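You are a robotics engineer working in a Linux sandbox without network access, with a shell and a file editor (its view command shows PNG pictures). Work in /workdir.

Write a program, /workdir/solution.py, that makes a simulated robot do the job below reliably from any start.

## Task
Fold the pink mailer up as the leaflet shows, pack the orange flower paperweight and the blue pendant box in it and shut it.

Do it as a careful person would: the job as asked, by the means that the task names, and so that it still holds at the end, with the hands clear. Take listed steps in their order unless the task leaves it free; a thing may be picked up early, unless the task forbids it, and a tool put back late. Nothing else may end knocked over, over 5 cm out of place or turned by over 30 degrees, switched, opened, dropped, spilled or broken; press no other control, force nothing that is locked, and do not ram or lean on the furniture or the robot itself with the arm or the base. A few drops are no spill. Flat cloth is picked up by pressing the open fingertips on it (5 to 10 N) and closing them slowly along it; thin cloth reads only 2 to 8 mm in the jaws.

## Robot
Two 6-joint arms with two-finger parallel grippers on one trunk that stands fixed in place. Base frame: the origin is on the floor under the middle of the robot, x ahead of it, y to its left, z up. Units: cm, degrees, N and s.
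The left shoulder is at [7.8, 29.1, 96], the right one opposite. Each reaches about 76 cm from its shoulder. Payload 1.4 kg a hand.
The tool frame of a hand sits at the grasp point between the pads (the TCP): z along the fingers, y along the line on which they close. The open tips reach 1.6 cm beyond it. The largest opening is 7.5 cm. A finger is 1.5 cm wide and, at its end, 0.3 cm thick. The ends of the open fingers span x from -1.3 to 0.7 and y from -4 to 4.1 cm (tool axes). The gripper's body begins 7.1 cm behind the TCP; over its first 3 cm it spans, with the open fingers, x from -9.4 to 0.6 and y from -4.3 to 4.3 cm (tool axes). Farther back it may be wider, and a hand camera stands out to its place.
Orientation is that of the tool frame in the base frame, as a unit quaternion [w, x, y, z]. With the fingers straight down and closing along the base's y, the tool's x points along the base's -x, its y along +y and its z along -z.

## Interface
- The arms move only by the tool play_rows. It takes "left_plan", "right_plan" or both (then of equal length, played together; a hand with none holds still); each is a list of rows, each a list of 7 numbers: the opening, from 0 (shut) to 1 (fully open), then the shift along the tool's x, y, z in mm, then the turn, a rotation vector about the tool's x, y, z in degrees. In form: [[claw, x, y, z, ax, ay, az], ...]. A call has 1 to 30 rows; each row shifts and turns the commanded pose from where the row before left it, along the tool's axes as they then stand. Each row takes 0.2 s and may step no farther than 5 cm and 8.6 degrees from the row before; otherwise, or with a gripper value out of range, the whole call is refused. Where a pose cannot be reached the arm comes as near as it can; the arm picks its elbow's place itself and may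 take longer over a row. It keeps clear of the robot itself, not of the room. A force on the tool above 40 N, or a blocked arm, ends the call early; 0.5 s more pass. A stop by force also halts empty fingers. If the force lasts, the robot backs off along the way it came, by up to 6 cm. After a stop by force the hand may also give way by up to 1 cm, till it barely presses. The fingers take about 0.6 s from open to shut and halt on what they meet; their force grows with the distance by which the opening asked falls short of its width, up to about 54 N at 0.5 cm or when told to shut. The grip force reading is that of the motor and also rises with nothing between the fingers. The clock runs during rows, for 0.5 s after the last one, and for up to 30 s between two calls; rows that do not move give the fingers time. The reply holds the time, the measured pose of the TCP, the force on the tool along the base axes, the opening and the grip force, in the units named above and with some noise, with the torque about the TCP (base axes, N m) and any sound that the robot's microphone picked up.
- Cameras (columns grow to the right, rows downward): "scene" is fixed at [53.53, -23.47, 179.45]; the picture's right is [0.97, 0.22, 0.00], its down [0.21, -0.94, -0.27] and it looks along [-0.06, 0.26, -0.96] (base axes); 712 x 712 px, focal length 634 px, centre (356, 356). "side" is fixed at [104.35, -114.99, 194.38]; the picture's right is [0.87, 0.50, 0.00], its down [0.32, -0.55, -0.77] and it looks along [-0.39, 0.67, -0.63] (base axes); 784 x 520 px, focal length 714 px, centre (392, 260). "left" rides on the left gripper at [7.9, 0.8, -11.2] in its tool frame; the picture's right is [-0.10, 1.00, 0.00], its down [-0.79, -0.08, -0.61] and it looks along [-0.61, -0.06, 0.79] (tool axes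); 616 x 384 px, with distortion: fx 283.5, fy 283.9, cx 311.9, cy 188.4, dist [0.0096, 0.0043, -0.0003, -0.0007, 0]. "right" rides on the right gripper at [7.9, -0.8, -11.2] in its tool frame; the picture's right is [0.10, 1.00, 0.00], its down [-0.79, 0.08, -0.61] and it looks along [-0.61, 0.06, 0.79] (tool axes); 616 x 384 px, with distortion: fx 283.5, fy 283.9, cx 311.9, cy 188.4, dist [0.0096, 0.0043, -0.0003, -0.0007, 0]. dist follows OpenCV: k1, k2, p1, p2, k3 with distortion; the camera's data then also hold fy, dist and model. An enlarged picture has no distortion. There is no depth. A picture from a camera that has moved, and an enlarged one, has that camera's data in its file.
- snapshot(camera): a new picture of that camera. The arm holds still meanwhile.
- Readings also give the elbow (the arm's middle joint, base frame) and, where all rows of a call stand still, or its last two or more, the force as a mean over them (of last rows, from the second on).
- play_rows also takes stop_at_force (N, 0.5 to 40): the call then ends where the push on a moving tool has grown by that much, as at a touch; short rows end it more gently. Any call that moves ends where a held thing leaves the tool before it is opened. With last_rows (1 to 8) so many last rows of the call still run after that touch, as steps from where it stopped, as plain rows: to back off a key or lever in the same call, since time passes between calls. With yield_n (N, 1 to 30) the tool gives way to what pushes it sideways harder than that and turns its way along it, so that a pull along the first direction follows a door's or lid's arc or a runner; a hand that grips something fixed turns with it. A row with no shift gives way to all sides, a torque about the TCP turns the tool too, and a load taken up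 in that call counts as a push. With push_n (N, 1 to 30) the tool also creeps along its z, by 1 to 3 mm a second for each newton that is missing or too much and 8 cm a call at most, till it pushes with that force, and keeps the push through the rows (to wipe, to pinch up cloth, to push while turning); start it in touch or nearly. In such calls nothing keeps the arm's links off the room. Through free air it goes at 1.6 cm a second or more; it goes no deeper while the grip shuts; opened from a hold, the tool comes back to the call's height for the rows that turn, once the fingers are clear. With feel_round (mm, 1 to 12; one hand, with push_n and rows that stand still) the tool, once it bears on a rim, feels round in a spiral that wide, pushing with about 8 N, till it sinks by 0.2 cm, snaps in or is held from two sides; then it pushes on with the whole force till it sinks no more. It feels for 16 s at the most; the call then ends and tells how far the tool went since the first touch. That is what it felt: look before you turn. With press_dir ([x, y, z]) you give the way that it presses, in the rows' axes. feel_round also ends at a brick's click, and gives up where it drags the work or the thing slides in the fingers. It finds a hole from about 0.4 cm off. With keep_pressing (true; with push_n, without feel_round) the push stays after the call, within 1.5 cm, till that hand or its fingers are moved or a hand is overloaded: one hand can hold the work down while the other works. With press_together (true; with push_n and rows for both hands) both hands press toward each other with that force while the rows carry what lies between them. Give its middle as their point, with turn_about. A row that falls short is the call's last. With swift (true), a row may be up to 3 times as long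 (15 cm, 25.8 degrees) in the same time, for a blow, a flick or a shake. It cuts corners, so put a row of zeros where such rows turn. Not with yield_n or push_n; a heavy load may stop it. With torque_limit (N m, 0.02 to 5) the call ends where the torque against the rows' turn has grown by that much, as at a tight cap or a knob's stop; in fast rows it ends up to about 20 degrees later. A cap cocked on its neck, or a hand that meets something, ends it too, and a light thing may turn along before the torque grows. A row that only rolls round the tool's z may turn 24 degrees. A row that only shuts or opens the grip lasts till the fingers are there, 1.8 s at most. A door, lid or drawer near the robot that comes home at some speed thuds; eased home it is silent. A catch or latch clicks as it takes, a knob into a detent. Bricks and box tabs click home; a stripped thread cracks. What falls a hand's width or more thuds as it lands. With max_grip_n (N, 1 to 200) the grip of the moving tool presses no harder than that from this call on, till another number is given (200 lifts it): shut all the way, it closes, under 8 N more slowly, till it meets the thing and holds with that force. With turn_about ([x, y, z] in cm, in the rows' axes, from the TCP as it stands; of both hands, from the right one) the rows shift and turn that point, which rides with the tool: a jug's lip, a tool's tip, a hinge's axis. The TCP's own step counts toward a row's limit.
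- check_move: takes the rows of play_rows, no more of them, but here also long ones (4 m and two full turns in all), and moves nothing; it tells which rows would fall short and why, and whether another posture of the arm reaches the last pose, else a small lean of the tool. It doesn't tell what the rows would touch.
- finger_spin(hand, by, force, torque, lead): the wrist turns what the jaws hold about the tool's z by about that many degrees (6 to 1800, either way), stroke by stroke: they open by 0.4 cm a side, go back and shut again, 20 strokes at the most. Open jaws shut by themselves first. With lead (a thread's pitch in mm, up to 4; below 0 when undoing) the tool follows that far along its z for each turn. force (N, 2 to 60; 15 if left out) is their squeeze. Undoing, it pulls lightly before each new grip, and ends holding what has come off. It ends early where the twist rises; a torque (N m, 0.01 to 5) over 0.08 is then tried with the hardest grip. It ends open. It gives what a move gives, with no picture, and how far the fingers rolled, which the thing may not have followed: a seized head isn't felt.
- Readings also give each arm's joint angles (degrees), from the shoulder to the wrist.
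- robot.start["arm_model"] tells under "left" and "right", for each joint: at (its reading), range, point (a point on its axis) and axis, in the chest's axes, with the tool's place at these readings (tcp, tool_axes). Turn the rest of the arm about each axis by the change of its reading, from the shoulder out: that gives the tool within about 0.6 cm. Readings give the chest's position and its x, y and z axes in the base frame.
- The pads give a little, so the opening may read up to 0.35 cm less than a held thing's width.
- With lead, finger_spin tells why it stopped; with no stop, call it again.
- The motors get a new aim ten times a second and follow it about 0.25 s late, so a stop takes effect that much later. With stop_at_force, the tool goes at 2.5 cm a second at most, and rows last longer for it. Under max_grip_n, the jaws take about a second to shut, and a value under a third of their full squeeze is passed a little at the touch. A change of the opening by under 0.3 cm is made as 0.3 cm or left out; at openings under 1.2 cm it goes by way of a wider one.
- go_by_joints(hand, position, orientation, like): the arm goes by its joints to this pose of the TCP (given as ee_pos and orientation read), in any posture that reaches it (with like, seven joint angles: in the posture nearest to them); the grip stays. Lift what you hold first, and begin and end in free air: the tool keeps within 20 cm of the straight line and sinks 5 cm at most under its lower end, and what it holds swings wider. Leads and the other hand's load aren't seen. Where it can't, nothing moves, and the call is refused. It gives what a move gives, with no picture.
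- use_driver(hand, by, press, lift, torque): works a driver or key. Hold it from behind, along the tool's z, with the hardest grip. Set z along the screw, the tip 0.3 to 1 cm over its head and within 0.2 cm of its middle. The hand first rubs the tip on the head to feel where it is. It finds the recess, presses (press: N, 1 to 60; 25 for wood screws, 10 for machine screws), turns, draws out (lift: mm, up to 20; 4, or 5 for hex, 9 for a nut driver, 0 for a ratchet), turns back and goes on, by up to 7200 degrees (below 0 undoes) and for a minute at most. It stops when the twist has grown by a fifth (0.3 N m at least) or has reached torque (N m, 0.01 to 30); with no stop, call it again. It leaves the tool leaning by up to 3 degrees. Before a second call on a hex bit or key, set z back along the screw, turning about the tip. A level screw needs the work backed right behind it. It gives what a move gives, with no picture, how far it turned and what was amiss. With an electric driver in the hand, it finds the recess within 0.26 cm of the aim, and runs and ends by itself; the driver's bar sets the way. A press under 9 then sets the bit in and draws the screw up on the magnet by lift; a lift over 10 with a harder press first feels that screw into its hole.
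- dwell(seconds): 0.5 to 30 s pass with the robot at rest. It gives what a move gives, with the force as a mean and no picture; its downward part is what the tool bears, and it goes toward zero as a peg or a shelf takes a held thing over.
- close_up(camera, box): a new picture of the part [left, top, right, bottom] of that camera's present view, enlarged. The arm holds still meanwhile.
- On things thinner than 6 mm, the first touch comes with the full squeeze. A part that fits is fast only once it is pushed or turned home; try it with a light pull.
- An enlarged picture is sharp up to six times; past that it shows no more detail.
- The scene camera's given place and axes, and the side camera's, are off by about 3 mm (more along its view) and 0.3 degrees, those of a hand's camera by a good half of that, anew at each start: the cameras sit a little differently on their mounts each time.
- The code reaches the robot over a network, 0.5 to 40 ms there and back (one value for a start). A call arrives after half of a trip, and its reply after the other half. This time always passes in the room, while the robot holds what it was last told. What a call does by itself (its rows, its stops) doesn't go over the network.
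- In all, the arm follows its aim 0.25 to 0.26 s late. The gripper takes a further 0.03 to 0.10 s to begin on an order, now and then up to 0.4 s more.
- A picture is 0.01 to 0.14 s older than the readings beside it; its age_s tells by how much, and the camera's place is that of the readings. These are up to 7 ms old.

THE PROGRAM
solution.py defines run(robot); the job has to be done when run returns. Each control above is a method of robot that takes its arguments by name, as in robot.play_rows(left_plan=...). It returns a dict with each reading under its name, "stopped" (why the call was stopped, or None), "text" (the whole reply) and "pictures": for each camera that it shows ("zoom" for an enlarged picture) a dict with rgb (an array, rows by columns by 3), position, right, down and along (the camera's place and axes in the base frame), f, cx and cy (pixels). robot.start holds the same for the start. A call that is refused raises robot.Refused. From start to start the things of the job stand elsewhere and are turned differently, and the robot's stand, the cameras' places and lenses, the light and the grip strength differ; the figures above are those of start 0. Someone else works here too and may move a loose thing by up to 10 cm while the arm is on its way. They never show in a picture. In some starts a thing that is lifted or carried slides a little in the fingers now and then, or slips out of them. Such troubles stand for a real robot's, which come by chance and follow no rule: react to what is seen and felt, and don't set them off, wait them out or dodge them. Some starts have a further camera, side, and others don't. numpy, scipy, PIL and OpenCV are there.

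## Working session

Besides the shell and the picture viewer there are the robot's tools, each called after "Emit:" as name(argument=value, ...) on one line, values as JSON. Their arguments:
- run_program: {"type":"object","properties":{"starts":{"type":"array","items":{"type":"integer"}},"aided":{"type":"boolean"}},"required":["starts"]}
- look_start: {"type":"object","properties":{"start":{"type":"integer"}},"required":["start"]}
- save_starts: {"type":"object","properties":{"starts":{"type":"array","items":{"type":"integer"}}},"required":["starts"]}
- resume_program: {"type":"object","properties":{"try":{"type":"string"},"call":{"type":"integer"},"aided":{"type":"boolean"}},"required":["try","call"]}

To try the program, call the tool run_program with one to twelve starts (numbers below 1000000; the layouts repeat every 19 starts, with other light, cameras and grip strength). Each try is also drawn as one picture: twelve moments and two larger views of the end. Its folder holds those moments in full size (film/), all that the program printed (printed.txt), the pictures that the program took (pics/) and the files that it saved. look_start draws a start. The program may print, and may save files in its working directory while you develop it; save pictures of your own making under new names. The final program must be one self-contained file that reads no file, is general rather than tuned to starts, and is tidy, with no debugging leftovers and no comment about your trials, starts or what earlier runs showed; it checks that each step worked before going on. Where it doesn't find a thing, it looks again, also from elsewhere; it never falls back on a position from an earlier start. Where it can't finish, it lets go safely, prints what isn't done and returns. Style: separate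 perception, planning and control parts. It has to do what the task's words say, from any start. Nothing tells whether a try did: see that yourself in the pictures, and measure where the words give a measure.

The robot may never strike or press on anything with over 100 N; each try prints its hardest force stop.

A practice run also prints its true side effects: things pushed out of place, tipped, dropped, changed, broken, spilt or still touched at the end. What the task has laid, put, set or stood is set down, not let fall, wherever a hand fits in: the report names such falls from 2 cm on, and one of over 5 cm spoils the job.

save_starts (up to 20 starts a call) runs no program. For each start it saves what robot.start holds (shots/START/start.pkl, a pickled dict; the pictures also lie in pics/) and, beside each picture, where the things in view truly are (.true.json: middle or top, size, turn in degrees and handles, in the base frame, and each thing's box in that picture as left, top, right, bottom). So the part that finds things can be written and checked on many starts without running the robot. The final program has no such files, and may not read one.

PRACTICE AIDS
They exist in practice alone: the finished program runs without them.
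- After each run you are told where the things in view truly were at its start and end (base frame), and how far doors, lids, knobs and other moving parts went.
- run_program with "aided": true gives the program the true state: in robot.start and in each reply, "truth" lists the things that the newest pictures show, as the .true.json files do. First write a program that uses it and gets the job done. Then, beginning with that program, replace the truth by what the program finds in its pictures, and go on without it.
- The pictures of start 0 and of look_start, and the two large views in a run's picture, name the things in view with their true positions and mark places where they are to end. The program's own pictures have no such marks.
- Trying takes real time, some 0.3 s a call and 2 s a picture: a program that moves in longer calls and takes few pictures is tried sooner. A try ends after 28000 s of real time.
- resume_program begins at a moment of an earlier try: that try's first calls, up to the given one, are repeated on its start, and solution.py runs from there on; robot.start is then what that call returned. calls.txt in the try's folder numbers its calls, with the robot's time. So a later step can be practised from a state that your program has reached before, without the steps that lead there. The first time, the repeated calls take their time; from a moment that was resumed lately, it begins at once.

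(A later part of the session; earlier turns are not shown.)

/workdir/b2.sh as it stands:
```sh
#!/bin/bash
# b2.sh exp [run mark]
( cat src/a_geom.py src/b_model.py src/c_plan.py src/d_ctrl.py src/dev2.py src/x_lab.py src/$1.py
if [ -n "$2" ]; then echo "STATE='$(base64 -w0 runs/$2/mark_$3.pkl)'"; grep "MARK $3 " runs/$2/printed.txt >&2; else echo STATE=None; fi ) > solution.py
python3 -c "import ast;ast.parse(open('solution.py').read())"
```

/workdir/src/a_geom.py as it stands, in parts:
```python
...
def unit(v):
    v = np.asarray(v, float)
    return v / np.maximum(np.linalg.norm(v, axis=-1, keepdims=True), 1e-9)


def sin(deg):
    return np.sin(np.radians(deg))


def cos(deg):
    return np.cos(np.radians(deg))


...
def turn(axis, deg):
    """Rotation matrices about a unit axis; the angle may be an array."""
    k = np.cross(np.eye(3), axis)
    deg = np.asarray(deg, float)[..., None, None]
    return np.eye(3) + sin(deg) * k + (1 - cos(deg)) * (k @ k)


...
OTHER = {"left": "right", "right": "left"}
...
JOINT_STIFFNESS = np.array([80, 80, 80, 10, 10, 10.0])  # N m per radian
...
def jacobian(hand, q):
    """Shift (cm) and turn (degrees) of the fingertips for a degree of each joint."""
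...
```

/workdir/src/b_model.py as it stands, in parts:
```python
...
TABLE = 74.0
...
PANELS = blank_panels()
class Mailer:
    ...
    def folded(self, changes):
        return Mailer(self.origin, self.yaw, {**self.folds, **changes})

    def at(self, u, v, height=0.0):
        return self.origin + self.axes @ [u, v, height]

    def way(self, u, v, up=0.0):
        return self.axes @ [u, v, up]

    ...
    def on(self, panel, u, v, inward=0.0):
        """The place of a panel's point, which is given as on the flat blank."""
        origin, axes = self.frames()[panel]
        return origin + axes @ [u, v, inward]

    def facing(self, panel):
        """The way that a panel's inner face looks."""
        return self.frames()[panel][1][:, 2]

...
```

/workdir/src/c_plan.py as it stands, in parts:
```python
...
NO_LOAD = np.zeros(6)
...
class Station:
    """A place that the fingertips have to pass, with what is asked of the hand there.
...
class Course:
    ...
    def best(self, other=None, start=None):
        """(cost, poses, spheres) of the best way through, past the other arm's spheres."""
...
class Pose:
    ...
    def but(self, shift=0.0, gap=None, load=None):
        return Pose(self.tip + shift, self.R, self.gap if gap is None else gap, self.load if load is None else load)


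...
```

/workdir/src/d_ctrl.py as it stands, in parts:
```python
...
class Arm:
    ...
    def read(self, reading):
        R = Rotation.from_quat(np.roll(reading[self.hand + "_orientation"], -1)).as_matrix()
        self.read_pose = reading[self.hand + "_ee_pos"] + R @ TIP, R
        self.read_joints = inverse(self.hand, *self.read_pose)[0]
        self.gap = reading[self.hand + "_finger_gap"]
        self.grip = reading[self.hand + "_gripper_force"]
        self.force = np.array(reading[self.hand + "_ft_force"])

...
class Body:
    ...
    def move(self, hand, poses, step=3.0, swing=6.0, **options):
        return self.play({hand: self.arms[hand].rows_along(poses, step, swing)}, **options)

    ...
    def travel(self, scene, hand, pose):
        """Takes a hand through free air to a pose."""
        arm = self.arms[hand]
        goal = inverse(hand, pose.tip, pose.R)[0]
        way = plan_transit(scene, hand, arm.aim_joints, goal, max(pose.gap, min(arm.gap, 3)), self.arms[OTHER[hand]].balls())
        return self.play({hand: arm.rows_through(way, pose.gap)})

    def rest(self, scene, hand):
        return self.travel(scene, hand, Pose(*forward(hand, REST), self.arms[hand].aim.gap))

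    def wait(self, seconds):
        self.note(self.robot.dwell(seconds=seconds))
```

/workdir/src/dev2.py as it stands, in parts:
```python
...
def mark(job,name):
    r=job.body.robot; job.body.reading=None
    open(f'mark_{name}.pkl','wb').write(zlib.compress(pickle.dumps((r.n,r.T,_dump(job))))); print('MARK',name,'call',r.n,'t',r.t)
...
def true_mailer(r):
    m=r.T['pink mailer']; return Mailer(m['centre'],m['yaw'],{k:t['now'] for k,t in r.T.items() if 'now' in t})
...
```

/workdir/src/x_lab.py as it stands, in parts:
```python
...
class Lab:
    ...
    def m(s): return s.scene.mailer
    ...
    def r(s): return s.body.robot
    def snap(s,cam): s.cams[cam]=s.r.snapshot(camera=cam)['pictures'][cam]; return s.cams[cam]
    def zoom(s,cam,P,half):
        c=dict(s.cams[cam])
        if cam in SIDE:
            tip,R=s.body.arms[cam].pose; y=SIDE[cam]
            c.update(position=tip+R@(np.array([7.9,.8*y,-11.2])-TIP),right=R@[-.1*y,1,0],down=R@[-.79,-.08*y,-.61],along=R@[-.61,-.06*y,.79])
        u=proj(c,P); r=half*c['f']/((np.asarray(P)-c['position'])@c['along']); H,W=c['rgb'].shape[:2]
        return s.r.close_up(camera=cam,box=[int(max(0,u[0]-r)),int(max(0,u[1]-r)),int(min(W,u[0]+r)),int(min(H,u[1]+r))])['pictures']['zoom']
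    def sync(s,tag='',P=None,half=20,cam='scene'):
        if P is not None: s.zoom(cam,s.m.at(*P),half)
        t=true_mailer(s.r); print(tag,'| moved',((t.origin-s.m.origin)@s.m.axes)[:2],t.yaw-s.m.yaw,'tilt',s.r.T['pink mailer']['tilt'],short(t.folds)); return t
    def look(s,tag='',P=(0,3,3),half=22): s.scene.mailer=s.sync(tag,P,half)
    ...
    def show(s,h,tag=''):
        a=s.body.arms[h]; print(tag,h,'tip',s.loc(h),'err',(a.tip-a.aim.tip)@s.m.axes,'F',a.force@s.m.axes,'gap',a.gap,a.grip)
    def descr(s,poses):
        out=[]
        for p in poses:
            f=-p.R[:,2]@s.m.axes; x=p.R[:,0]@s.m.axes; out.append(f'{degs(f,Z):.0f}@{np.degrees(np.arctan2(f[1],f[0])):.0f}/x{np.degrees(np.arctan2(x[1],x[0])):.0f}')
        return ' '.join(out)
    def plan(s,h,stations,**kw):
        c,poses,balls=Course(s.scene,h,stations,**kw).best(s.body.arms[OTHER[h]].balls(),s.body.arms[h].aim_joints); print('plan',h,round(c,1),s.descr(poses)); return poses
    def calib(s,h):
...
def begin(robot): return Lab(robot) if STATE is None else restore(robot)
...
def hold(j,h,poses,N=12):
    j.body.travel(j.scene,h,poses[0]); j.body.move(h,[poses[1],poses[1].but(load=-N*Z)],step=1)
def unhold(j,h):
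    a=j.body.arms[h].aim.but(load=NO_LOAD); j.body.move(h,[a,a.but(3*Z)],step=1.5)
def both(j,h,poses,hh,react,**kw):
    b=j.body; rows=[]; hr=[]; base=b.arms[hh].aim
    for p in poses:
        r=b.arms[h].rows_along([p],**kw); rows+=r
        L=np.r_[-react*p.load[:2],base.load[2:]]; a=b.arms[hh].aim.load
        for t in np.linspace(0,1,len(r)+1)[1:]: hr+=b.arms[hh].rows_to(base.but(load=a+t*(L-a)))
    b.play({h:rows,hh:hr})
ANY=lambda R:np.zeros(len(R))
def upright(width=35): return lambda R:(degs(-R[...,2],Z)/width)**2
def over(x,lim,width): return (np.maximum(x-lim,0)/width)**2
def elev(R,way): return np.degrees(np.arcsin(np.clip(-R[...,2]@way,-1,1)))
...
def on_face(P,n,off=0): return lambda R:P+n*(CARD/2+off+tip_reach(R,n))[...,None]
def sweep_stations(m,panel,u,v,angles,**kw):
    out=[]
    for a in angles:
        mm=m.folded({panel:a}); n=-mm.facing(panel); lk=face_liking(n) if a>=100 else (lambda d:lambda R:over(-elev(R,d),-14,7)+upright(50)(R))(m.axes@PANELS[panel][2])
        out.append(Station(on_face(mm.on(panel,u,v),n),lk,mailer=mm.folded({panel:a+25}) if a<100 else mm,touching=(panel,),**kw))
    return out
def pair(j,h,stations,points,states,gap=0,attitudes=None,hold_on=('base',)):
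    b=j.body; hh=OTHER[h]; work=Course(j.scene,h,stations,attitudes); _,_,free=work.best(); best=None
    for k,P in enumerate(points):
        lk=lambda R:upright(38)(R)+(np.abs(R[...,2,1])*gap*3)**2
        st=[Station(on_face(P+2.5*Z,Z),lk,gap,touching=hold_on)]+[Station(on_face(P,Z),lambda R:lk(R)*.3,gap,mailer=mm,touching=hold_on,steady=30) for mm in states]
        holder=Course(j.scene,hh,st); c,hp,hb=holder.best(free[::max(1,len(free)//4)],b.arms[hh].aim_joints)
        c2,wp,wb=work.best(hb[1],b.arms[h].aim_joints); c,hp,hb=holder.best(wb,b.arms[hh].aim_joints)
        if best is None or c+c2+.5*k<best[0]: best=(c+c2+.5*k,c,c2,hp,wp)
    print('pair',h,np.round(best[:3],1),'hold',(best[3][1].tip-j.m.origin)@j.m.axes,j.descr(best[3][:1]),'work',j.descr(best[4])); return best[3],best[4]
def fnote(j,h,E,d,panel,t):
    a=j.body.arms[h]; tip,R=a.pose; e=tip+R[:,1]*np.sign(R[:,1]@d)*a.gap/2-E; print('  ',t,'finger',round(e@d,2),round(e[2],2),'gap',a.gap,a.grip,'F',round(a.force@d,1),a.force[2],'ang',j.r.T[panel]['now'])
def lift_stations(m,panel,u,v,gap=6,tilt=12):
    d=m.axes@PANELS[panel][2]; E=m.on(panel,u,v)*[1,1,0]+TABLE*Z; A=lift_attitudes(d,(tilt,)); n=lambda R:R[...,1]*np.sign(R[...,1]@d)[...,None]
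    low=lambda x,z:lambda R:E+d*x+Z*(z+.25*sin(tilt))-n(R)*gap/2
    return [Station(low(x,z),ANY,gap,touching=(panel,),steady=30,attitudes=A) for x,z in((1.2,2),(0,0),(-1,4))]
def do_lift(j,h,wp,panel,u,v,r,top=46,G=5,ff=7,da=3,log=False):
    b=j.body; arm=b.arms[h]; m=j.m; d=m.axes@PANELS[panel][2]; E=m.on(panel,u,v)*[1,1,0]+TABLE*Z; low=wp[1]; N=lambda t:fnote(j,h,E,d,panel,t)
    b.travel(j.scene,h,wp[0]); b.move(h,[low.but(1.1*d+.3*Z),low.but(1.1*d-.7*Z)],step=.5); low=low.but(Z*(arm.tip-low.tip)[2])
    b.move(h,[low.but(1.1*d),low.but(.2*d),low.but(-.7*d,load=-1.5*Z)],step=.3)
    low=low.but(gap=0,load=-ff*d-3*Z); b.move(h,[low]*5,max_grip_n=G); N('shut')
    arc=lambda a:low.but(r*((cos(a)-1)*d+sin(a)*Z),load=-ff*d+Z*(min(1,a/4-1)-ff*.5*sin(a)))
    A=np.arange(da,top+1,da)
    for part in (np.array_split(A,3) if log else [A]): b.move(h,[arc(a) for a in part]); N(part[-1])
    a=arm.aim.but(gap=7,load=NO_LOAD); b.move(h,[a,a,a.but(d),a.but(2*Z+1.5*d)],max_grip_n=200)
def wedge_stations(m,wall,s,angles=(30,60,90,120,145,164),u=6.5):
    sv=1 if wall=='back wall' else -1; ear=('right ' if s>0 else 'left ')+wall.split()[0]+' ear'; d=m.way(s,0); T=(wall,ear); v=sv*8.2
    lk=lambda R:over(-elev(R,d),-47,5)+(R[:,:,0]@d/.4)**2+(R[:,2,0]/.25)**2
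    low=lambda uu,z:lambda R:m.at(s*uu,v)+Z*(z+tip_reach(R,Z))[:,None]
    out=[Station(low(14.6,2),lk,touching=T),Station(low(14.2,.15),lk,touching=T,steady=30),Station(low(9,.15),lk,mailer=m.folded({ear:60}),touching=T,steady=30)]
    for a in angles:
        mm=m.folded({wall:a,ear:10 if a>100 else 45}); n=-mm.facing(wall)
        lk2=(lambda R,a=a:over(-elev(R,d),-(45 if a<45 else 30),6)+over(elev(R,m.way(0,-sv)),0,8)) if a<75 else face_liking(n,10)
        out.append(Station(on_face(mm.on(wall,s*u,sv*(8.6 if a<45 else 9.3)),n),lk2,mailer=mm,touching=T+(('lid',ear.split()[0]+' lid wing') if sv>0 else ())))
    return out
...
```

```bash
cd /workdir && cat src/e10.py | cut -c1-330; cat runs/021_start9/printed.txt | cut -c1-200 | head -40; cat src/e5.py | cut -c1-260; grep -v '^TEXT' runs/015_start8/printed.txt | cut -c1-200 | head -20
```

```text
def lift(j,h,hh,panel,H,d,r,tilt,mode,F,amax=12,da=4,down=2,pic=False,side=0):
    b=j.body; H=j.m.at(*H); d=j.m.way(*d); ax=np.cross(d,Z); gap=3 if mode=='pad' else 0
    xs=[ax,-ax] if mode!='x' else [-d]
    A=np.array([turn(d,side)@turn(ax,-tilt)@np.c_[x,np.cross(-Z,x),-Z] for x in xs]); q,sp=inverse(h,H+d*r,A); R=A[sp.argmax()]
    f=-R[:,2]; n=np.cross(ax,f)*np.sign(np.cross(ax,f)@d)
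    o={'pad':-n*gap/2,'shut':n*.25,'x':n*.6}[mode]; lift0={'pad':.25,'shut':.5,'x':1.2}[mode]*sin(tilt)+.55*abs(sin(side))
    P=lambda x,z,L=NO_LOAD:Pose(H+d*x+Z*(z+lift0)+o,R,gap,L)
    b.travel(j.scene,h,P(r+.8,2)); b.move(h,[P(r+.6,.4)]); b.trim(h)
    b.move(h,[P(r+.5,0),P(r+.4,0,-down*Z),P(r,0,-down*Z)],step=.3); both(j,h,[P(r,0,-F*d-down*Z)],hh,1); e=(b.arms[h].tip-b.arms[h].aim.tip)
    if pic: j.zoom(h,H+d*r,2.5)
    both(j,h,[P(r*cos(a),r*sin(a),-F*(d*cos(a)+Z*sin(a))) for a in np.arange(da,amax+1,da)],hh,1); e2=(b.arms[h].tip-b.arms[h].aim.tip)
    if pic: j.zoom(h,H+d*r,2.5)
    ang=j.r.T[panel]['now']; both(j,h,[P(r+.2,.6),P(r+1,1)],hh,1); j.zoom('scene',H+d*3,8); t=true_mailer(j.r)
    print(f'{mode} tilt {tilt} F {F} -> {ang} rest {t.folds[panel]}; err {e@d:.2f},{e[2]:.2f} then {e2@d:.2f},{e2[2]:.2f}; moved',((t.origin-j.m.origin)@j.m.axes)[:2],t.yaw-j.m.yaw); j.scene.mailer=t
def run(robot):
    j=begin(robot); b=j.body; j.snap('scene'); j.snap('left'); m=j.m
    for N,xy,yaw in ((4,(40,12),-82),(9,(40,16),-82),(15,(40,12),-82),(9,(40,12),-70),(9,(40,12),-82)):
        j.drag('left',(0,0),xy,yaw,N); j.look(f'drag {N}',(0,-7,0),8); j.show('left')
    b.rest(j.scene,'left'); m=j.m
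    ob=arm_balls('left',np.array([inverse('left',m.at(-3,-10.4,1),turn(m.way(1,0),t)@m.axes@turn(Z,a)@FINGERS_DOWN)[0] for t in (5,30) for a in (90,)]),3)
    hold(j,'right',hold_plan(j,'right',[m.at(-2,2,.3),m.at(0,2,.3)],ob),18); j.zoom('scene',m.at(0,-7),8)
    for mode,tilt,F,down in (('pad',20,7,5),('pad',20,5,5),('pad',10,7,5),('pad',30,7,5),('pad',20,7,8),('pad',20,9,6),('pad',20,3,4),('shut',10,7,5),('shut',20,7,5),('pad',3,7,5)):
        lift(j,'left','right','front wall',(-3,-5.15),(0,-1),5.22,tilt,mode,F,down=down,pic=(tilt,F,down)==(20,7,5),amax=16)
plan left 49.1 0@0/x180
 left tip [-0.31 -0.3   0.17] err [-0.31 -0.3  -0.13] F [0.06 0.4  6.  ] gap 0.0 38.7
 | moved [0. 0.] 0.0 tilt 0 
 left tip [0.88 1.09 0.21] err [-0.12 -0.11 -0.09] F [-6.08 -5.91  5.8 ] gap 0.0 38.7
 | moved [0.75 1.01] 1.0 tilt 0 
 left tip [2.08 2.66 0.18] err [ 0.08  0.26 -0.12] F [-4.44 -7.15  5.1 ] gap 0.0 38.6
 | moved [1.73 2.28] 2.0 tilt 0 
 left tip [3.05 3.85 0.18] err [ 0.05  0.25 -0.12] F [-6.56 -7.16  5.1 ] gap 0.0 38.5
 | moved [2.48 3.29] 2.0 tilt 0 
dragged | moved [2.48 3.29] 2.0 tilt 0 
MARK flat call 41 t 0
hold right 7.0 48@-13/x-94 48@-13/x-94 [0.   2.   0.55]
pad t20 s0 F7 d4 -> 0.0 rest 0.0; (1.67,-0.05) (1.34,-0.10) (1.20,-0.06) (-3.64,2.75) [0. 0.] 0.0
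pad t20 s0 F5 d4 -> -0.0 rest -0.0; (1.61,-0.04) (1.30,-0.06) (1.26,-0.05) (-2.32,2.08) [0. 0.] 0.0
pad t10 s0 F7 d4 -> 4.1 rest 1.1; (1.72,-0.09) (1.47,-0.14) (1.32,-0.08) (-0.18,0.62) [0.02 0.1 ] 0.0
pad t30 s0 F7 d4 -> 0.9 rest 0.9; (1.71,-0.03) (1.34,-0.04) (1.24,0.01) (-2.62,2.88) [0. 0.] 0.0
pad t40 s0 F7 d4 -> -0.0 rest -0.0; (1.77,-0.09) (1.45,-0.07) (1.37,-0.02) (-1.95,2.48) [0.02 0.1 ] 0.0
pad t20 s0 F9 d6 -> 4.1 rest 1.1; (1.67,-0.11) (1.39,-0.13) (1.19,-0.03) (-0.13,0.65) [0. 0.] 0.0
pad t20 s15 F7 d4 -> 1.1 rest 1.1; (1.96,0.00) (1.68,-0.05) (1.55,-0.03) (-4.22,3.48) [0. 0.] 0.0
shut t5 s0 F7 d4 -> 6.3 rest 1.0; (1.73,-0.08) (1.48,-0.03) (-0.07,0.01) (-0.19,0.66) [ 0.1  -0.02] 0.0
shut t12 s0 F7 d4 -> 7.7 rest 0.6; (1.70,-0.05) (1.41,-0.04) (1.28,0.02) (-0.23,0.85) [0.02 0.1 ] 0.0
shut t20 s0 F7 d4 -> 0.9 rest 0.9; (1.80,-0.05) (1.56,-0.02) (-0.00,0.04) (-3.04,2.81) [0. 0.] 0.0
shut t12 s15 F7 d4 -> 0.9 rest 0.9; (1.88,0.00) (1.61,0.00) (1.48,0.06) (-4.71,3.41) [0. 0.] 0.0
pad t20 s0 F7 d4 -> 6.6 rest 0.8; (1.69,-0.05) (1.45,-0.08) (0.50,0.02) (-0.15,0.80) [0. 0.] 0.0
def run(robot):
    b=begin(robot); b.frame()
    h='left'; v=7.3
    b.zoom('scene',b.M(-10,5,2),10)
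    A=lambda:b.T['left back ear']['now']
    def lift(tilt,gap,F,da,amax=40):
        R=tool(b.D(np.tan(np.radians(tilt)),0,-1),b.D(0,-1,0)); c=gap/7.5
        o=R[:,1]*gap/2*np.sign(R[:,1]@b.D(1,0,0)) if gap else b.D(-.25,0,0)
        P=lambda u,z:b.M(u,v,z)+o
        b.go(h,[(None,None,c,[0,0,0]),(P(-14,2),R),(P(-13.9,.6),R)]); b.settle(h,n=2)
        b.go(h,[(P(-13.8,0),R),(P(-13.8,0),R,c,[0,0,-1.5]),(P(-13.2,0),R),(P(-13.2,0),R,c,b.D(F,0,-1.5))],step=.3)
        b.go(h,[(P(-8.5-4.7*np.cos(a),4.7*np.sin(a)),R,c,b.D(F*np.cos(a),0,-F*np.sin(a))) for a in np.radians(np.arange(da,amax+1,da))]); print(A())
        b.go(h,[(P(-14.5,3),R,c,[0,0,0]),(P(-15,1),R)]); print(A())
    lift(20,3,7,4)
    R=tool(b.D(.3,0,-1),b.D(0,-1,0))
    def arc(a,r=3.3): a=np.radians(a); return (b.M(-8.5-r*np.cos(a)-.4*np.sin(a),v,max(0.1,.15+r*np.sin(a)-.4*np.cos(a))),R,0)
    b.go(h,[(b.M(-15,v,1),R,0),(b.M(-14,v,.1),R,0),(b.M(-12.5,v,.1),R,0)],step=.5)
    for amax,hold in ((90,0),(90,10),(120,0),(150,0),(175,0),(175,10)):
        b.go(h,[arc(a) for a in range(20,amax+1,5)]+[(None,None)]*2); out=f'{amax}: {A()}'
        if hold: b.note(robot.dwell(seconds=hold)); b.r.n+=1; out+=f' held {A()}'
        b.show(h)
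        b.go(h,[arc(a) for a in range(amax,19,-10)]); out+=f' rest {A()}'
        b.note(b.r.dwell(seconds=4)); out+=f' later {A()}'; print(out,b.angles())
    b.note(b.r.dwell(seconds=20)); print(A())
 left t 26.1 tip [27.15 30.39 89.19] err [-0.09 -0.03  0.19] [-0.06 -0.35  0.12] F [0.0, -0.1, -3.4] gap 0.0
 right t 26.1 tip [32.54 12.01 81.87] err [-0.26 -0.24 -0.62] [-0.91  0.64  0.4 ] F [4.0, 6.0, -1.4] gap 0.0
down left t 31.2 tip [24.37 28.63 74.07] err [-0.79 -0.1  -0.07] [-0.24  1.39 -0.09] F [0.8, -0.9, 5.2] gap 6.8
shut left t 32.3 tip [24.39 28.59 74.04] err [-0.86  0.14 -0.11] [ 0.    1.3  -0.09] F [-1.7, 2.3, 3.5] gap 5.93
0.1
15 left t 33.6 tip [25.98 27.51 74.78] err [ 0.7  -0.85 -0.4 ] [-3.38 -1.86 -0.05] F [-3.6, 1.7, 2.0] gap 5.62
LI  {} [0.6  0.23 0.2 ] -72.0 0
35 left t 35.2 tip [26.2  26.96 75.67] err [ 0.78 -0.96 -0.57] [-3.8  -1.76  0.39] F [-4.2, 2.8, 6.3] gap 5.59
LI  {} [0.6  0.23 0.2 ] -72.0 0
LI rest  {} [0.6  0.23 0.2 ] -72.0 0
down left t 43.5 tip [21.4  21.92 74.23] err [-0.94  0.71  0.07] [1.32 0.76 0.51] F [0.1, -0.6, 3.8] gap 6.08
shut left t 44.7 tip [22.2  21.48 74.32] err [-0.23  0.56  0.15] [ 1.33 -0.07  0.3 ] F [-3.6, 2.4, 2.1] gap 5.09
0.0
15 left t 46.0 tip [23.08 20.49 74.84] err [ 0.61 -0.35 -0.24] [-5.26 -3.15  0.32] F [-3.1, 4.2, 1.3] gap 4.79
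LFE  {} [0.6  0.23 0.2 ] -72.0 0
35 left t 47.0 tip [23.05 20.62 74.85] err [ 0.46  0.17 -1.18] [-23.71  -9.06   0.49] F [-3.3, 2.9, 0.7] gap 4.79
LFE  {} [0.6  0.23 0.2 ] -72.0 0
LFE rest  {} [0.6  0.23 0.2 ] -72.0 0
down right t 57.3 tip [40.46 -2.54 74.04] err [ 0.02 -0.41 -0.09] [-1.16 -0.67  0.26] F [-1.7, 0.2, 17.4] gap 6.88
shut right t 58.5 tip [40.4  -2.39 74.09] err [ 0.05 -0.54 -0.06] [-1.71 -0.06  0.38] F [-2.7, -3.4, 14.1] gap 5.89
```

```bash
cd /workdir && cat > src/e17.py <<'E'
def run(robot):
    j=begin(robot); b=j.body; j.snap('scene'); m=j.m; h='left'; hh='right'; p='front wall'; ear='left front ear'
    g=lambda a:m.folded({p:a}).on(ear,-10.8,-8.3); n=m.facing(ear); up=unit(m.on(ear,-12,-8)-m.on(ear,-10,-8))
    A=np.array([np.c_[np.cross(y,-up),y,-up] for y in(n,-n)]); T=(p,ear); ax=m.way(-1,0)
    st=[Station(g(0)+4*up,ANY,3,touching=T,attitudes=A),Station(g(0),ANY,3,touching=T,steady=30,attitudes=A)]+[Station(g(a),ANY,.3,m.folded({p:a}),T,steady=30,attitudes=A,turned=turn(ax,a*.6)) for a in(20,40,60)]
    hp,wp=pair(j,h,st,[m.at(u,v,.15) for u,v in((0,2),(2,2))],[m,m.folded({p:164})])
    hold(j,hh,hp,18); b.travel(j.scene,h,wp[0]); b.move(h,[wp[1]]); b.move(h,[wp[1].but(gap=0)]*4,max_grip_n=15); j.show(h)
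    for q in wp[2:]: b.move(h,[q.but(gap=0)],step=.8,swing=4); j.sync('raise',(-5,-4,2),8); j.show(h)
    q=wp[-1].but(gap=4); b.move(h,[q,q,q,q.but(-5*q.R[:,2])],max_grip_n=200); j.look('raised',(-5,-4,2),8); m=j.m
    A=(40,70,90,100,110,130,150,164); mm=m.folded({p:0}); st=[Station(on_face(m.at(-2,-12,z),Z),lambda R:over(-elev(R,m.way(0,-1)),-20,5)+upright()(R),touching=(p,)) for z in(4,.8)]+sweep_stations(m,p,-2,-9.3,A)
    wp=j.plan(h,st); b.travel(j.scene,h,wp[0]); b.move(h,[wp[1]])
    for a,q in zip(A,wp[2:]): b.move(h,[q,q],step=.8,swing=4); j.sync(f'a{a}',(-5,-4,2),8); j.show(h)
    b.move(h,[wp[-1].but(load=-4*Z)]*3); j.sync('press'); j.show(h); j.zoom(h,m.at(-8,-4,1),6)
    b.wait(3); b.move(h,[wp[7],wp[6],wp[4],wp[4].but(2*m.way(0,-1)+3*Z)],step=1.5); unhold(j,hh); j.look('F'); b.rest(j.scene,h); b.rest(j.scene,hh); j.look('F'); mark(j,'F')
E
./b2.sh e17 027_start9 F
```

```text
MARK F call 74 t 0
```

Emit:
resume_program(try="027_start9", call=74, aided=true)

```text
start 9: the program ran to its end; ended at 166 s after 41 calls; force stops 0; side effects: none; picture: runs/028_start9/film.png
truly, at the start (base frame, cm): pink mailer middle [41.8, 21.4, 74.1], turned -86.0 degrees; orange flower paperweight middle [52.8, -17.4, 76.2], turned -56.0 degrees; pink mailer inside top [42.2, 21.4, 74.3], turned -86.0 degrees; blue pendant box middle [61.5, -11.5, 76.1], turned -51.0 degrees; pink mailer front wall middle [34.1, 20.8, 74.1], turned to 0.0 degrees (shut 90.0, open 0.0); pink mailer left front ear middle [33.4, 31.5, 74.1], turned to -0.0 degrees (shut 90.0, open 0.0); pink mailer right front ear middle [35.0, 10.1, 74.1], turned to -0.0 degrees (shut 90.0, open 0.0); pink mailer left outer wall middle [41.0, 32.8, 74.1], turned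 to -0.0 degrees (shut 90.0, open 0.0); pink mailer right outer wall middle [42.7, 9.9, 74.1], turned to -0.0 degrees (shut 90.0, open 0.0); pink mailer left wall top middle [40.8, 35.8, 74.1], turned to -0.0 degrees (shut 90.0, open 0.0); pink mailer back wall middle [49.6, 21.9, 74.1], turned to -0.0 degrees (shut 90.0, open 0.0); pink mailer left inner wall middle [40.6, 38.7, 74.1], turned to -0.0 degrees (shut 90.0, open 0.0); pink mailer right wall top middle [42.9, 6.9, 74.1], turned to -0.0 degrees (shut 90.0, open 0.0); pink mailer left back ear middle [48.7, 32.6, 74.1], turned to 0.0 degrees (shut 90.0, open 0.0); pink mailer right back ear middle [50.3, 11.2, 74.1], turned to 0.0 degrees (shut 90.0, open 0.0); pink mailer right inner wall middle [43.1, 4.0, 74.1], turned to -0.0 degrees (shut 90.0, open 0.0)
truly, at the end (base frame, cm): pink mailer middle [45.4, 13.4, 74.1], turned -81.0 degrees; orange flower paperweight middle [52.8, -17.4, 76.2], turned -56.0 degrees; pink mailer inside top [45.8, 13.5, 74.3], turned -81.0 degrees; blue pendant box middle [61.5, -11.5, 76.1], turned -51.0 degrees; pink mailer left front ear middle [36.6, 22.1, 76.3], turned to 50.4 degrees (shut 90.0, open 0.0); pink mailer left inner wall middle [42.6, 30.6, 74.2], turned to -0.0 degrees (shut 90.0, open 0.0); pink mailer left wall top middle [43.1, 27.7, 74.2], turned to -0.0 degrees (shut 90.0, open 0.0); pink mailer left outer wall middle [43.5, 24.8, 74.2], turned to 0.0 degrees (shut 90.0, open 0.0); pink mailer front wall middle [37.7, 12.2, 74.7], turned to 11.4 degrees (shut 90.0, open 0.0); pink mailer left back ear middle [51.2, 25.3, 74.2], turned to 0.1 degrees (shut 90.0, open 0.0)
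truly, parts that move: pink mailer front wall turns from 90 (shut) to 0 (open) degrees: 0 at the start, 0 to 37.4 on the way, 11.4 at the end; pink mailer left front ear turns from 90 (shut) to 0 (open) degrees: -0 at the start, -0 to 127.7 on the way, 50.4 at the end; pink mailer right front ear turns from 90 (shut) to 0 (open) degrees: -0 at the start, -0 to -0 on the way, 0 at the end; pink mailer left outer wall turns from 90 (shut) to 0 (open) degrees: -0 at the start, -0 to 0.1 on the way, 0 at the end; pink mailer right outer wall turns from 90 (shut) to 0 (open) degrees: -0 at the start, -0 to 0.1 on the way, 0.1 at the end; pink mailer left wall top turns from 90 (shut) to 0 (open) degrees: -0 at the start, -0 to -0 on the way, -0 at the end; pink mailer back wall turns from 90 (shut) to 0 (open) degrees: -0 at the start, -0 to -0 on the way, 0 at the end; pink mailer left inner wall turns from 90 (shut) to 0 (open) degrees: -0 at the start, -0 to -0 on the way, -0 at the end
pair left [3.7 1.9 1.9] hold [-0.   2.   0.6] 32@-36/x5 work 25@179/x-90 25@179/x-90 28@155/x-90 34@138/x-90 43@128/x-90
 left tip [-9.54 -8.78  2.2 ] err [-0.08 -0.48 -0.04] F [-0.85 -1.03  4.  ] gap 0.27 15.5
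raise | moved [-0.02 -0.1 ] 0.0 tilt 0 FW=12 LFE=65
 left tip [-9.65 -8.25  2.99] err [-0.2  -0.86 -0.21] F [ 0.99 -7.72  0.2 ] gap 0.27 15.7
raise | moved [-0.1   0.02] -1.0 tilt 0 FW=25 LFE=66
 left tip [-9.81 -7.47  3.63] err [-0.35 -1.25 -0.15] F [ 1.13 -8.88  0.  ] gap 0.27 15.9
raise | moved [-0.15  0.24] -2.0 tilt 0 FW=37 LFE=66
 left tip [-10.02  -6.41   4.04] err [-0.57 -1.51  0.11] F [  0.32 -11.06   1.7 ] gap 0.27 15.5
raised | moved [-0.15  0.24] -2.0 tilt 0 FW=13 LFE=65
plan left 200.6 24@-112/x-29 24@-112/x-29 40@-120/x-30 48@-141/x-37 56@-146/x-41 48@-141/x-37 48@-167/x-65 40@165/x-34 40@180/x-37 40@180/x-37
a40 | moved [0. 0.] 0.0 tilt 0 FW=15 LFE=65
 left tip [ -2.94 -10.46   1.1 ] err [-0.94 -1.79 -1.31] F [ 2.28 -1.36  4.7 ] gap 0.0 44.3
a70 | moved [0. 0.] 0.0 tilt 0 FW=20 LFE=65
 left tip [ -2.97 -10.23   1.61] err [-0.97 -3.1  -2.24] F [-2.06 -6.93  4.7 ] gap 0.0 43.3
a90 | moved [0.35 0.75] -2.0 tilt 0 FW=23 LFE=76
 left tip [-1.98 -8.2   3.46] err [ 0.02 -2.43 -0.84] F [-2.27 -8.52  9.5 ] gap 0.0 44.2
a100 | moved [0.37 0.85] -2.0 tilt 0 FW=22 LFE=74
 left tip [-1.61 -5.03  4.83] err [ 0.39 -0.    0.48] F [-1.23 -4.24 -3.  ] gap 0.0 44.3
a110 | moved [0.37 0.85] -2.0 tilt 0 FW=15 LFE=65
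 left tip [-2.   -4.08  4.31] err [0.   0.29 0.02] F [ 1.28 -4.94  2.9 ] gap 0.0 43.8
a130 | moved [0.49 0.92] -2.0 tilt 0 FW=15 LFE=65
 left tip [-2.42 -6.53  4.51] err [-0.42 -3.52  0.75] F [ -4.39 -15.75   7.5 ] gap 0.0 43.6
a150 | moved [0.49 0.92] -2.0 tilt 0 FW=15 LFE=59
 left tip [-2.23 -2.26  2.52] err [-0.23 -0.41 -0.21] F [ 0.4   6.24 -3.2 ] gap 0.0 43.4
a164 | moved [0.49 0.92] -2.0 tilt 0 FW=15 LFE=59
 left tip [-2.04 -1.19  1.94] err [-0.04  0.12  0.13] F [-0.16 -6.59  3.4 ] gap 0.0 43.6
press | moved [0.49 0.92] -2.0 tilt 0 FW=15 LFE=59
 left tip [-2.78 -1.18  0.66] err [-0.78  0.13 -1.15] F [ 1.21 -1.66  3.9 ] gap 0.0 43.7
F | moved [0.49 0.92] -2.0 tilt 0 FW=11 LFE=50
F | moved [0. 0.] 0.0 tilt 0 FW=11 LFE=50
MARK F call 115 t 0
```

```bash
cd /workdir && python3 - <<'E'
s=open('src/x_lab.py').read()
a=s.index('def do_lift'); b=s.index('def wedge_stations')
s=s[:a]+'''def do_lift(j,h,wp,panel,u,v,r,top=54,G=5,ff=6,da=3,log=False):
    b=j.body; arm=b.arms[h]; m=j.m; d=m.axes@PANELS[panel][2]; E=m.on(panel,u,v)*[1,1,0]+TABLE*Z; low=wp[1]; N=lambda t:fnote(j,h,E,d,panel,t)
    b.travel(j.scene,h,wp[0]); b.move(h,[low.but(1.1*d+.3*Z),low.but(1.1*d-.7*Z)],step=.5); low=low.but(Z*(arm.tip-low.tip)[2])
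    b.move(h,[low.but(1.1*d),low.but(.2*d),low.but(-.7*d,load=-1.5*Z)],step=.3); N('edge')
    low=low.but(gap=0); b.move(h,[low.but(load=-ff*k*d-3*Z) for k in(.3,.5,.7,.85,1,1)],max_grip_n=G); N('shut')
    arc=lambda a:low.but(r*((cos(a)-1)*d+sin(a)*Z),load=-np.interp(a,[25,55],[ff,2])*(d+.5*sin(a)*Z)+Z*min(1,a/4-1))
    A=np.arange(da,top+1,da)
    for part in (np.array_split(A,4) if log else [A]): b.move(h,[arc(a) for a in part]); N(part[-1])
    a=arm.aim.but(gap=7,load=NO_LOAD); b.move(h,[a,a,a.but(d),a.but(3*Z+1.5*d)],max_grip_n=200)
def give(arm,way):
    q=arm.aim_joints; J=jacobian(arm.hand,q)[:3]; t=J.T@np.degrees(way)/100
    return way@J@np.degrees(t/JOINT_STIFFNESS)
def follow(j,h,poses,ways,force=1.,most=9,tol=.3,log=None,step=.8):
    b=j.body; arm=b.arms[h]
    for k,(p,n) in enumerate(zip(poses,ways)):
        for t in range(3):
            b.move(h,[p.but(load=force*n)],step=step,swing=4); e=(p.tip-arm.tip)@n; f0=force; force=np.clip(force+.8*e/give(arm,n),0,most)
            if log: print('  ',k,'f',round(f0,1),'e',round(e,2),(p.tip-arm.tip)@j.m.axes,[j.r.T[x]['now'] for x in log])
            if e<(tol if k==len(poses)-1 else 3*tol) or f0>=most: break
    return force
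'''+s[b:]
s=s.replace("    print('pair',h,","    assert best[0]<45,best[:3]\n    print('pair',h,").replace("print('plan',h,round(c,1),s.descr(poses)); return poses","print('plan',h,round(c,1),s.descr(poses)); assert c<60; return poses")
open('src/x_lab.py','w').write(s)
E
cat > src/e18.py <<'E'
def run(robot):
    j=begin(robot); b=j.body; j.snap('scene'); m=j.m; h='left'; hh='right'; p='front wall'
    A=(45,70,90,110,130,150,164)
    st=lift_stations(m,p,-3,-10.37); w=sweep_stations(m,p,-3,-9.3,A); w[0].steady=0
    hp,wp=pair(j,h,st+w,[m.at(u,v,.15) for u,v in((1,2.5),(3,2.5),(3,4))],[m,m.folded({p:164})])
    hold(j,hh,hp,24); j.zoom('scene',m.at(0,-7),7); do_lift(j,h,wp,p,-3,-10.37,5.22,log=True); j.scene.mailer=j.sync('lifted'); wp=wp[3:]; assert j.m.folds[p]>15
    b.travel(j.scene,h,wp[0].but(m.way(0,-3.5,2))); b.move(h,[wp[0].but(m.way(0,-3,-1.8))])
    follow(j,h,wp,[m.folded({p:a}).facing(p) for a in A],log=[p]); j.sync('bent')
    b.move(h,[wp[5],wp[4],wp[2],wp[2].but(2*m.way(0,-1)+3*Z)],step=1.5); unhold(j,hh); j.look('F'); b.rest(j.scene,h); b.rest(j.scene,hh); j.look('F'); mark(j,'F')
E
./b2.sh e18 021_start9 flat
```

```text
MARK flat call 41 t 0
```

Emit:
resume_program(try="021_start9", call=41, aided=true)

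```text
start 9: the program crashed; ended at 83 s after 13 calls; force stops 0; side effects: pm box is still touched; picture: runs/029_start9/film.png
truly, at the start (base frame, cm): pink mailer middle [41.8, 21.4, 74.1], turned -86.0 degrees; orange flower paperweight middle [52.8, -17.4, 76.2], turned -56.0 degrees; pink mailer inside top [42.2, 21.4, 74.3], turned -86.0 degrees; blue pendant box middle [61.5, -11.5, 76.1], turned -51.0 degrees; pink mailer front wall middle [34.1, 20.8, 74.1], turned to 0.0 degrees (shut 90.0, open 0.0); pink mailer left front ear middle [33.4, 31.5, 74.1], turned to -0.0 degrees (shut 90.0, open 0.0); pink mailer right front ear middle [35.0, 10.1, 74.1], turned to -0.0 degrees (shut 90.0, open 0.0); pink mailer left outer wall middle [41.0, 32.8, 74.1], turned to -0.0 degrees (shut 90.0, open 0.0); pink mailer right outer wall middle [42.7, 9.9, 74.1], turned to -0.0 degrees (shut 90.0, open 0.0); pink mailer left wall top middle [40.8, 35.8, 74.1], turned to -0.0 degrees (shut 90.0, open 0.0); pink mailer back wall middle [49.6, 21.9, 74.1], turned to -0.0 degrees (shut 90.0, open 0.0); pink mailer left inner wall middle [40.6, 38.7, 74.1], turned to -0.0 degrees (shut 90.0, open 0.0); pink mailer right wall top middle [42.9, 6.9, 74.1], turned to -0.0 degrees (shut 90.0, open 0.0); pink mailer left back ear middle [48.7, 32.6, 74.1], turned to 0.0 degrees (shut 90.0, open 0.0); pink mailer right back ear middle [50.3, 11.2, 74.1], turned to 0.0 degrees (shut 90.0, open 0.0); pink mailer right inner wall middle [43.1, 4.0, 74.1], turned to -0.0 degrees (shut 90.0, open 0.0)
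truly, at the end (base frame, cm): pink mailer middle [44.7, 14.0, 74.1], turned -82.0 degrees; orange flower paperweight middle [52.8, -17.4, 76.2], turned -56.0 degrees; pink mailer inside top [45.1, 14.0, 74.3], turned -82.0 degrees; blue pendant box middle [61.5, -11.5, 76.1], turned -51.0 degrees; pink mailer back wall middle [52.4, 15.1, 74.2], turned to 0.0 degrees (shut 90.0, open 0.0); pink mailer right outer wall middle [46.3, 2.6, 74.2], turned to 0.1 degrees (shut 90.0, open 0.0); pink mailer right back ear middle [53.8, 4.5, 74.2], turned to 0.1 degrees (shut 90.0, open 0.0); pink mailer front wall middle [37.0, 12.9, 74.2], turned to 0.4 degrees (shut 90.0, open 0.0); pink mailer right wall top middle [46.7, -0.4, 74.2], turned to -0.0 degrees (shut 90.0, open 0.0); pink mailer left front ear middle [35.6, 23.5, 74.2], turned to 0.0 degrees (shut 90.0, open 0.0); pink mailer right front ear middle [38.6, 2.3, 74.2], turned to 0.0 degrees (shut 90.0, open 0.0); pink mailer right inner wall middle [47.1, -3.2, 74.2], turned to -0.0 degrees (shut 90.0, open 0.0); pink mailer left outer wall middle [43.0, 25.4, 74.2], turned to 0.2 degrees (shut 90.0, open 0.0); pink mailer lid middle [60.0, 16.2, 74.2], turned to -0.0 degrees (shut 90.0, open 0.0); pink mailer right lid wing middle [61.4, 6.7, 74.2], turned to 0.0 degrees (shut 90.0, open 0.0); pink mailer left back ear middle [50.7, 25.7, 74.2], turned to 0.1 degrees (shut 90.0, open 0.0)
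truly, parts that move: pink mailer front wall turns from 90 (shut) to 0 (open) degrees: 0 at the start, 0 to 0.4 on the way, 0.4 at the end; pink mailer left front ear turns from 90 (shut) to 0 (open) degrees: -0 at the start, -0 to -0 on the way, 0 at the end; pink mailer right front ear turns from 90 (shut) to 0 (open) degrees: -0 at the start, -0 to -0 on the way, 0 at the end; pink mailer left outer wall turns from 90 (shut) to 0 (open) degrees: -0 at the start, -0 to 0.2 on the way, 0.2 at the end; pink mailer right outer wall turns from 90 (shut) to 0 (open) degrees: -0 at the start, -0 to 0.1 on the way, 0.1 at the end; pink mailer left wall top turns from 90 (shut) to 0 (open) degrees: -0 at the start, -0 to -0 on the way, 0 at the end; pink mailer back wall turns from 90 (shut) to 0 (open) degrees: -0 at the start, -0 to -0 on the way, 0 at the end; pink mailer left inner wall turns from 90 (shut) to 0 (open) degrees: -0 at the start, -0 to -0 on the way, -0 at the end
pair left [6.1 4.4 1.2] hold [3.   2.5  0.55] 48@-13/x-94 work 12@-90/x180 12@-90/x180 12@-90/x180 16@-120/x150 16@-120/x150 16@-120/x150 16@-120/x150 16@-120/x150 16@-120/x150 16@-120/x150
   edge finger 0.87 0.02 gap 6.06 1.0 F 7.3 6.5 ang 0.0
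   shut finger -0.41 0.15 gap 3.63 2.3 F 2.2 1.7 ang 0.0
   15 finger -6.0 3.43 gap 1.46 0.1 F -1.2 -1.9 ang 0.4
   30 finger -7.01 4.35 gap 0.0 0.1 F 0.4 -4.4 ang 0.4
   42 finger -6.54 4.82 gap 0.0 0.1 F 1.8 -4.3 ang 0.4
   54 finger -6.41 5.22 gap 0.0 0.1 F 1.7 -3.0 ang 0.4
lifted | moved [0.16 0.89] -2.0 tilt 0 
Traceback (most recent call last):
  File "solution.py", line 798, in run
    hold(j,hh,hp,24); j.zoom('scene',m.at(0,-7),7); do_lift(j,h,wp,p,-3,-10.37,5.22,log=True); j.scene.mailer=j.sync('lifted'); wp=wp[3:]; assert j.m.folds[p]>15
                                                                                                                                                  ^^^^^^^^^^^^^^^
AssertionError
```

```bash
cd /workdir && python3 - <<'E'
s=open('src/x_lab.py').read()
a=s.index('def do_lift'); b=s.index('def give')
s=s[:a]+'''def do_lift(j,h,wp,panel,u,v,r,top=54,G=5,ff=6,da=3,log=False):
    b=j.body; arm=b.arms[h]; m=j.m; d=m.axes@PANELS[panel][2]; E=m.on(panel,u,v)*[1,1,0]+TABLE*Z; low=wp[1]; N=lambda t:fnote(j,h,true_mailer(j.r).folded({panel:0}).on(panel,u,v)*[1,1,0]+TABLE*Z,d,panel,t)
    b.travel(j.scene,h,wp[0]); b.move(h,[low.but(.8*d+.3*Z),low.but(.8*d-.6*Z)],step=.5); low=low.but(Z*(arm.tip-low.tip)[2]); N('down')
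    b.move(h,[low.but(.8*d+.15*Z),low.but(.05*Z),low.but(-.7*d)],step=.3); N('edge')
    b.move(h,[low.but(load=-ff*k*d-2*Z) for k in(.4,.7,1)]); N('ff')
    low=low.but(gap=0); b.move(h,[low.but(load=-ff*d-3*Z)]*4,max_grip_n=G); N('shut'); b.wait(1); N('wait')
    arc=lambda a:low.but(r*((cos(a)-1)*d+sin(a)*Z),load=-np.interp(a,[25,55],[ff,2])*(d+.5*sin(a)*Z)+Z*min(1,a/4-1))
    A=np.arange(da,top+1,da)
    for part in (np.array_split(A,6) if log else [A]): b.move(h,[arc(a) for a in part]); N(part[-1])
    a=arm.aim.but(gap=7,load=NO_LOAD); b.move(h,[a,a,a.but(d),a.but(3*Z+1.5*d)],max_grip_n=200)
'''+s[b:]
open('src/x_lab.py','w').write(s)
s=open('src/e18.py').read()
s=s.replace("hold(j,hh,hp,24); j.zoom('scene',m.at(0,-7),7);","hold(j,hh,hp,22); j.show(hh); j.sync('held',(0,-7,0),7);").replace("A=(45,70,90,110,130,150,164)","A=(45,70,90,110,130,150,164)")
open('src/e18.py','w').write(s)
E
./b2.sh e18 021_start9 flat
```

```text
MARK flat call 41 t 0
```

Emit:
resume_program(try="021_start9", call=41, aided=true)

```text
start 9: the program crashed; ended at 86 s after 17 calls; force stops 0; side effects: pm box is still touched; picture: runs/030_start9/film.png
truly, at the start (base frame, cm): pink mailer middle [41.8, 21.4, 74.1], turned -86.0 degrees; orange flower paperweight middle [52.8, -17.4, 76.2], turned -56.0 degrees; pink mailer inside top [42.2, 21.4, 74.3], turned -86.0 degrees; blue pendant box middle [61.5, -11.5, 76.1], turned -51.0 degrees; pink mailer front wall middle [34.1, 20.8, 74.1], turned to 0.0 degrees (shut 90.0, open 0.0); pink mailer left front ear middle [33.4, 31.5, 74.1], turned to -0.0 degrees (shut 90.0, open 0.0); pink mailer right front ear middle [35.0, 10.1, 74.1], turned to -0.0 degrees (shut 90.0, open 0.0); pink mailer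 left outer wall middle [41.0, 32.8, 74.1], turned to -0.0 degrees (shut 90.0, open 0.0); pink mailer right outer wall middle [42.7, 9.9, 74.1], turned to -0.0 degrees (shut 90.0, open 0.0); pink mailer left wall top middle [40.8, 35.8, 74.1], turned to -0.0 degrees (shut 90.0, open 0.0); pink mailer back wall middle [49.6, 21.9, 74.1], turned to -0.0 degrees (shut 90.0, open 0.0); pink mailer left inner wall middle [40.6, 38.7, 74.1], turned to -0.0 degrees (shut 90.0, open 0.0); pink mailer right wall top middle [42.9, 6.9, 74.1], turned to -0.0 degrees (shut 90.0, open 0.0); pink mailer left back ear middle [48.7, 32.6, 74.1], turned to 0.0 degrees (shut 90.0, open 0.0); pink mailer right back ear middle [50.3, 11.2, 74.1], turned to 0.0 degrees (shut 90.0, open 0.0); pink mailer right inner wall middle [43.1, 4.0, 74.1], turned to -0.0 degrees (shut 90.0, open 0.0)
truly, at the end (base frame, cm): pink mailer middle [45.1, 13.9, 74.1], turned -83.0 degrees; orange flower paperweight middle [52.8, -17.4, 76.2], turned -56.0 degrees; pink mailer inside top [45.5, 14.0, 74.3], turned -83.0 degrees; blue pendant box middle [61.5, -11.5, 76.1], turned -51.0 degrees; pink mailer back wall middle [52.9, 14.9, 74.2], turned to 0.0 degrees (shut 90.0, open 0.0); pink mailer right outer wall middle [46.6, 2.5, 74.2], turned to 0.1 degrees (shut 90.0, open 0.0); pink mailer right back ear middle [54.1, 4.3, 74.2], turned to 0.0 degrees (shut 90.0, open 0.0); pink mailer front wall middle [37.4, 13.0, 74.2], turned to 1.0 degrees (shut 90.0, open 0.0); pink mailer right wall top middle [46.9, -0.4, 74.2], turned to -0.0 degrees (shut 90.0, open 0.0); pink mailer left front ear middle [36.2, 23.6, 74.2], turned to 0.0 degrees (shut 90.0, open 0.0); pink mailer right front ear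 middle [38.9, 2.3, 74.2], turned to 0.0 degrees (shut 90.0, open 0.0); pink mailer right inner wall middle [47.3, -3.3, 74.2], turned to -0.0 degrees (shut 90.0, open 0.0); pink mailer lid middle [60.5, 15.9, 74.2], turned to -0.0 degrees (shut 90.0, open 0.0); pink mailer left outer wall middle [43.7, 25.4, 74.2], turned to 0.2 degrees (shut 90.0, open 0.0); pink mailer right lid wing middle [61.7, 6.3, 74.2], turned to 0.0 degrees (shut 90.0, open 0.0); pink mailer left back ear middle [51.4, 25.5, 74.2], turned to 0.1 degrees (shut 90.0, open 0.0)
truly, parts that move: pink mailer front wall turns from 90 (shut) to 0 (open) degrees: 0 at the start, 0 to 1 on the way, 1 at the end; pink mailer left front ear turns from 90 (shut) to 0 (open) degrees: -0 at the start, -0 to -0 on the way, 0 at the end; pink mailer right front ear turns from 90 (shut) to 0 (open) degrees: -0 at the start, -0 to -0 on the way, 0 at the end; pink mailer left outer wall turns from 90 (shut) to 0 (open) degrees: -0 at the start, -0 to 0.2 on the way, 0.2 at the end; pink mailer right outer wall turns from 90 (shut) to 0 (open) degrees: -0 at the start, -0 to 0.1 on the way, 0.1 at the end; pink mailer left wall top turns from 90 (shut) to 0 (open) degrees: -0 at the start, -0 to -0 on the way, 0 at the end; pink mailer back wall turns from 90 (shut) to 0 (open) degrees: -0 at the start, -0 to -0 on the way, 0 at the end; pink mailer left inner wall turns from 90 (shut) to 0 (open) degrees: -0 at the start, -0 to -0 on the way, -0 at the end
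pair left [6.1 4.4 1.2] hold [3.   2.5  0.55] 48@-13/x-94 work 12@-90/x180 12@-90/x180 12@-90/x180 16@-120/x150 16@-120/x150 16@-120/x150 16@-120/x150 16@-120/x150 16@-120/x150 16@-120/x150
 right tip [ 3.18  1.93 -0.87] err [ 0.18 -0.57 -1.42] F [-0.34  0.36 21.2 ] gap 0.0 36.8
held | moved [0. 0.] 0.0 tilt 0 
   down finger 1.35 0.02 gap 6.03 0.1 F 2.2 10.2 ang 0.0
   edge finger 0.47 0.05 gap 6.06 1.1 F 7.1 4.3 ang 0.0
   ff finger -0.04 0.14 gap 6.08 2.0 F 0.3 -0.1 ang 0.0
   shut finger -0.01 0.16 gap 4.4 2.5 F 1.7 3.5 ang -0.0
   wait finger -0.1 0.22 gap 2.58 2.5 F 2.8 -0.6 ang 0.6
   9 finger -1.56 1.32 gap 1.25 0.0 F 1.8 -5.6 ang 1.0
   18 finger -5.51 3.6 gap 0.0 40.1 F 0.6 -4.4 ang 1.0
   27 finger -5.55 4.16 gap 0.0 40.3 F 0.9 -4.3 ang 1.0
   36 finger -5.35 4.59 gap 0.0 40.1 F 1.8 -3.9 ang 1.0
   45 finger -5.2 4.84 gap 0.0 39.9 F 0.2 -4.4 ang 1.0
   54 finger -5.22 5.35 gap 0.0 40.1 F 1.9 -2.6 ang 1.0
lifted | moved [0.32 1.26] -3.0 tilt 0 FW=1
Traceback (most recent call last):
  File "solution.py", line 799, in run
    hold(j,hh,hp,22); j.show(hh); j.sync('held',(0,-7,0),7); do_lift(j,h,wp,p,-3,-10.37,5.22,log=True); j.scene.mailer=j.sync('lifted'); wp=wp[3:]; assert j.m.folds[p]>15
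                                                                                                                                                           ^^^^^^^^^^^^^^^
AssertionError
```

```bash
cd /workdir && python3 - <<'E'
s=open('src/x_lab.py').read()
s=s.replace("b.move(h,[low.but(load=-ff*k*d-2*Z) for k in(.4,.7,1)]); N('ff')","both(j,h,[low.but(load=-ff*k*d-2*Z) for k in(.4,.7,1)],OTHER[h],1); N('ff')")
s=s.replace("b.move(h,[arc(a) for a in part]); N(part[-1])","both(j,h,[arc(a) for a in part],OTHER[h],1); N(part[-1])")
s=s.replace("b.move(h,[a,a,a.but(d),a.but(3*Z+1.5*d)],max_grip_n=200)","both(j,h,[a],OTHER[h],1); b.move(h,[a,a.but(d),a.but(3*Z+1.5*d)],max_grip_n=200)")
s=s.replace("b.move(h,[p.but(load=force*n)],step=step,swing=4);","both(j,h,[p.but(load=force*n)],OTHER[h],1,step=step,swing=4);")
open('src/x_lab.py','w').write(s)
E
cat > src/e18.py <<'E'
def run(robot):
    j=begin(robot); b=j.body; j.snap('scene'); m=j.m; h='left'; hh='right'; p='front wall'
    hp,wp=pair(j,h,lift_stations(m,p,-3,-10.37),[m.at(u,v,.15) for u,v in((-2,2.5),(0,2.5),(3,4))],[m])
    hold(j,hh,hp,20); j.show(hh); j.sync('held',(0,-7,0),7); do_lift(j,h,wp,p,-3,-10.37,5.22,log=True); unhold(j,hh); j.scene.mailer=m=j.sync('lifted'); assert j.m.folds[p]>15
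    b.rest(j.scene,h); mark(j,'lifted')
    A=(45,70,90,110,130,150,164); w=sweep_stations(m,p,-3,-9.3,A)
    hp,wp=pair(j,h,w,[m.at(u,v,.15) for u,v in((1,2.5),(3,2.5),(3,4))],[m,m.folded({p:164})]); hold(j,hh,hp,16)
    b.travel(j.scene,h,wp[0].but(m.way(0,-3.5,2))); b.move(h,[wp[0].but(m.way(0,-3,-1.8))])
    follow(j,h,wp,[m.folded({p:a}).facing(p) for a in A],log=[p]); j.sync('bent')
    both(j,h,[wp[5],wp[4],wp[2],wp[2].but(2*m.way(0,-1)+3*Z)],hh,1,step=1.5); unhold(j,hh); j.look('F'); b.rest(j.scene,h); b.rest(j.scene,hh); j.look('F'); mark(j,'F')
E
./b2.sh e18 021_start9 flat
```

```text
MARK flat call 41 t 0
```

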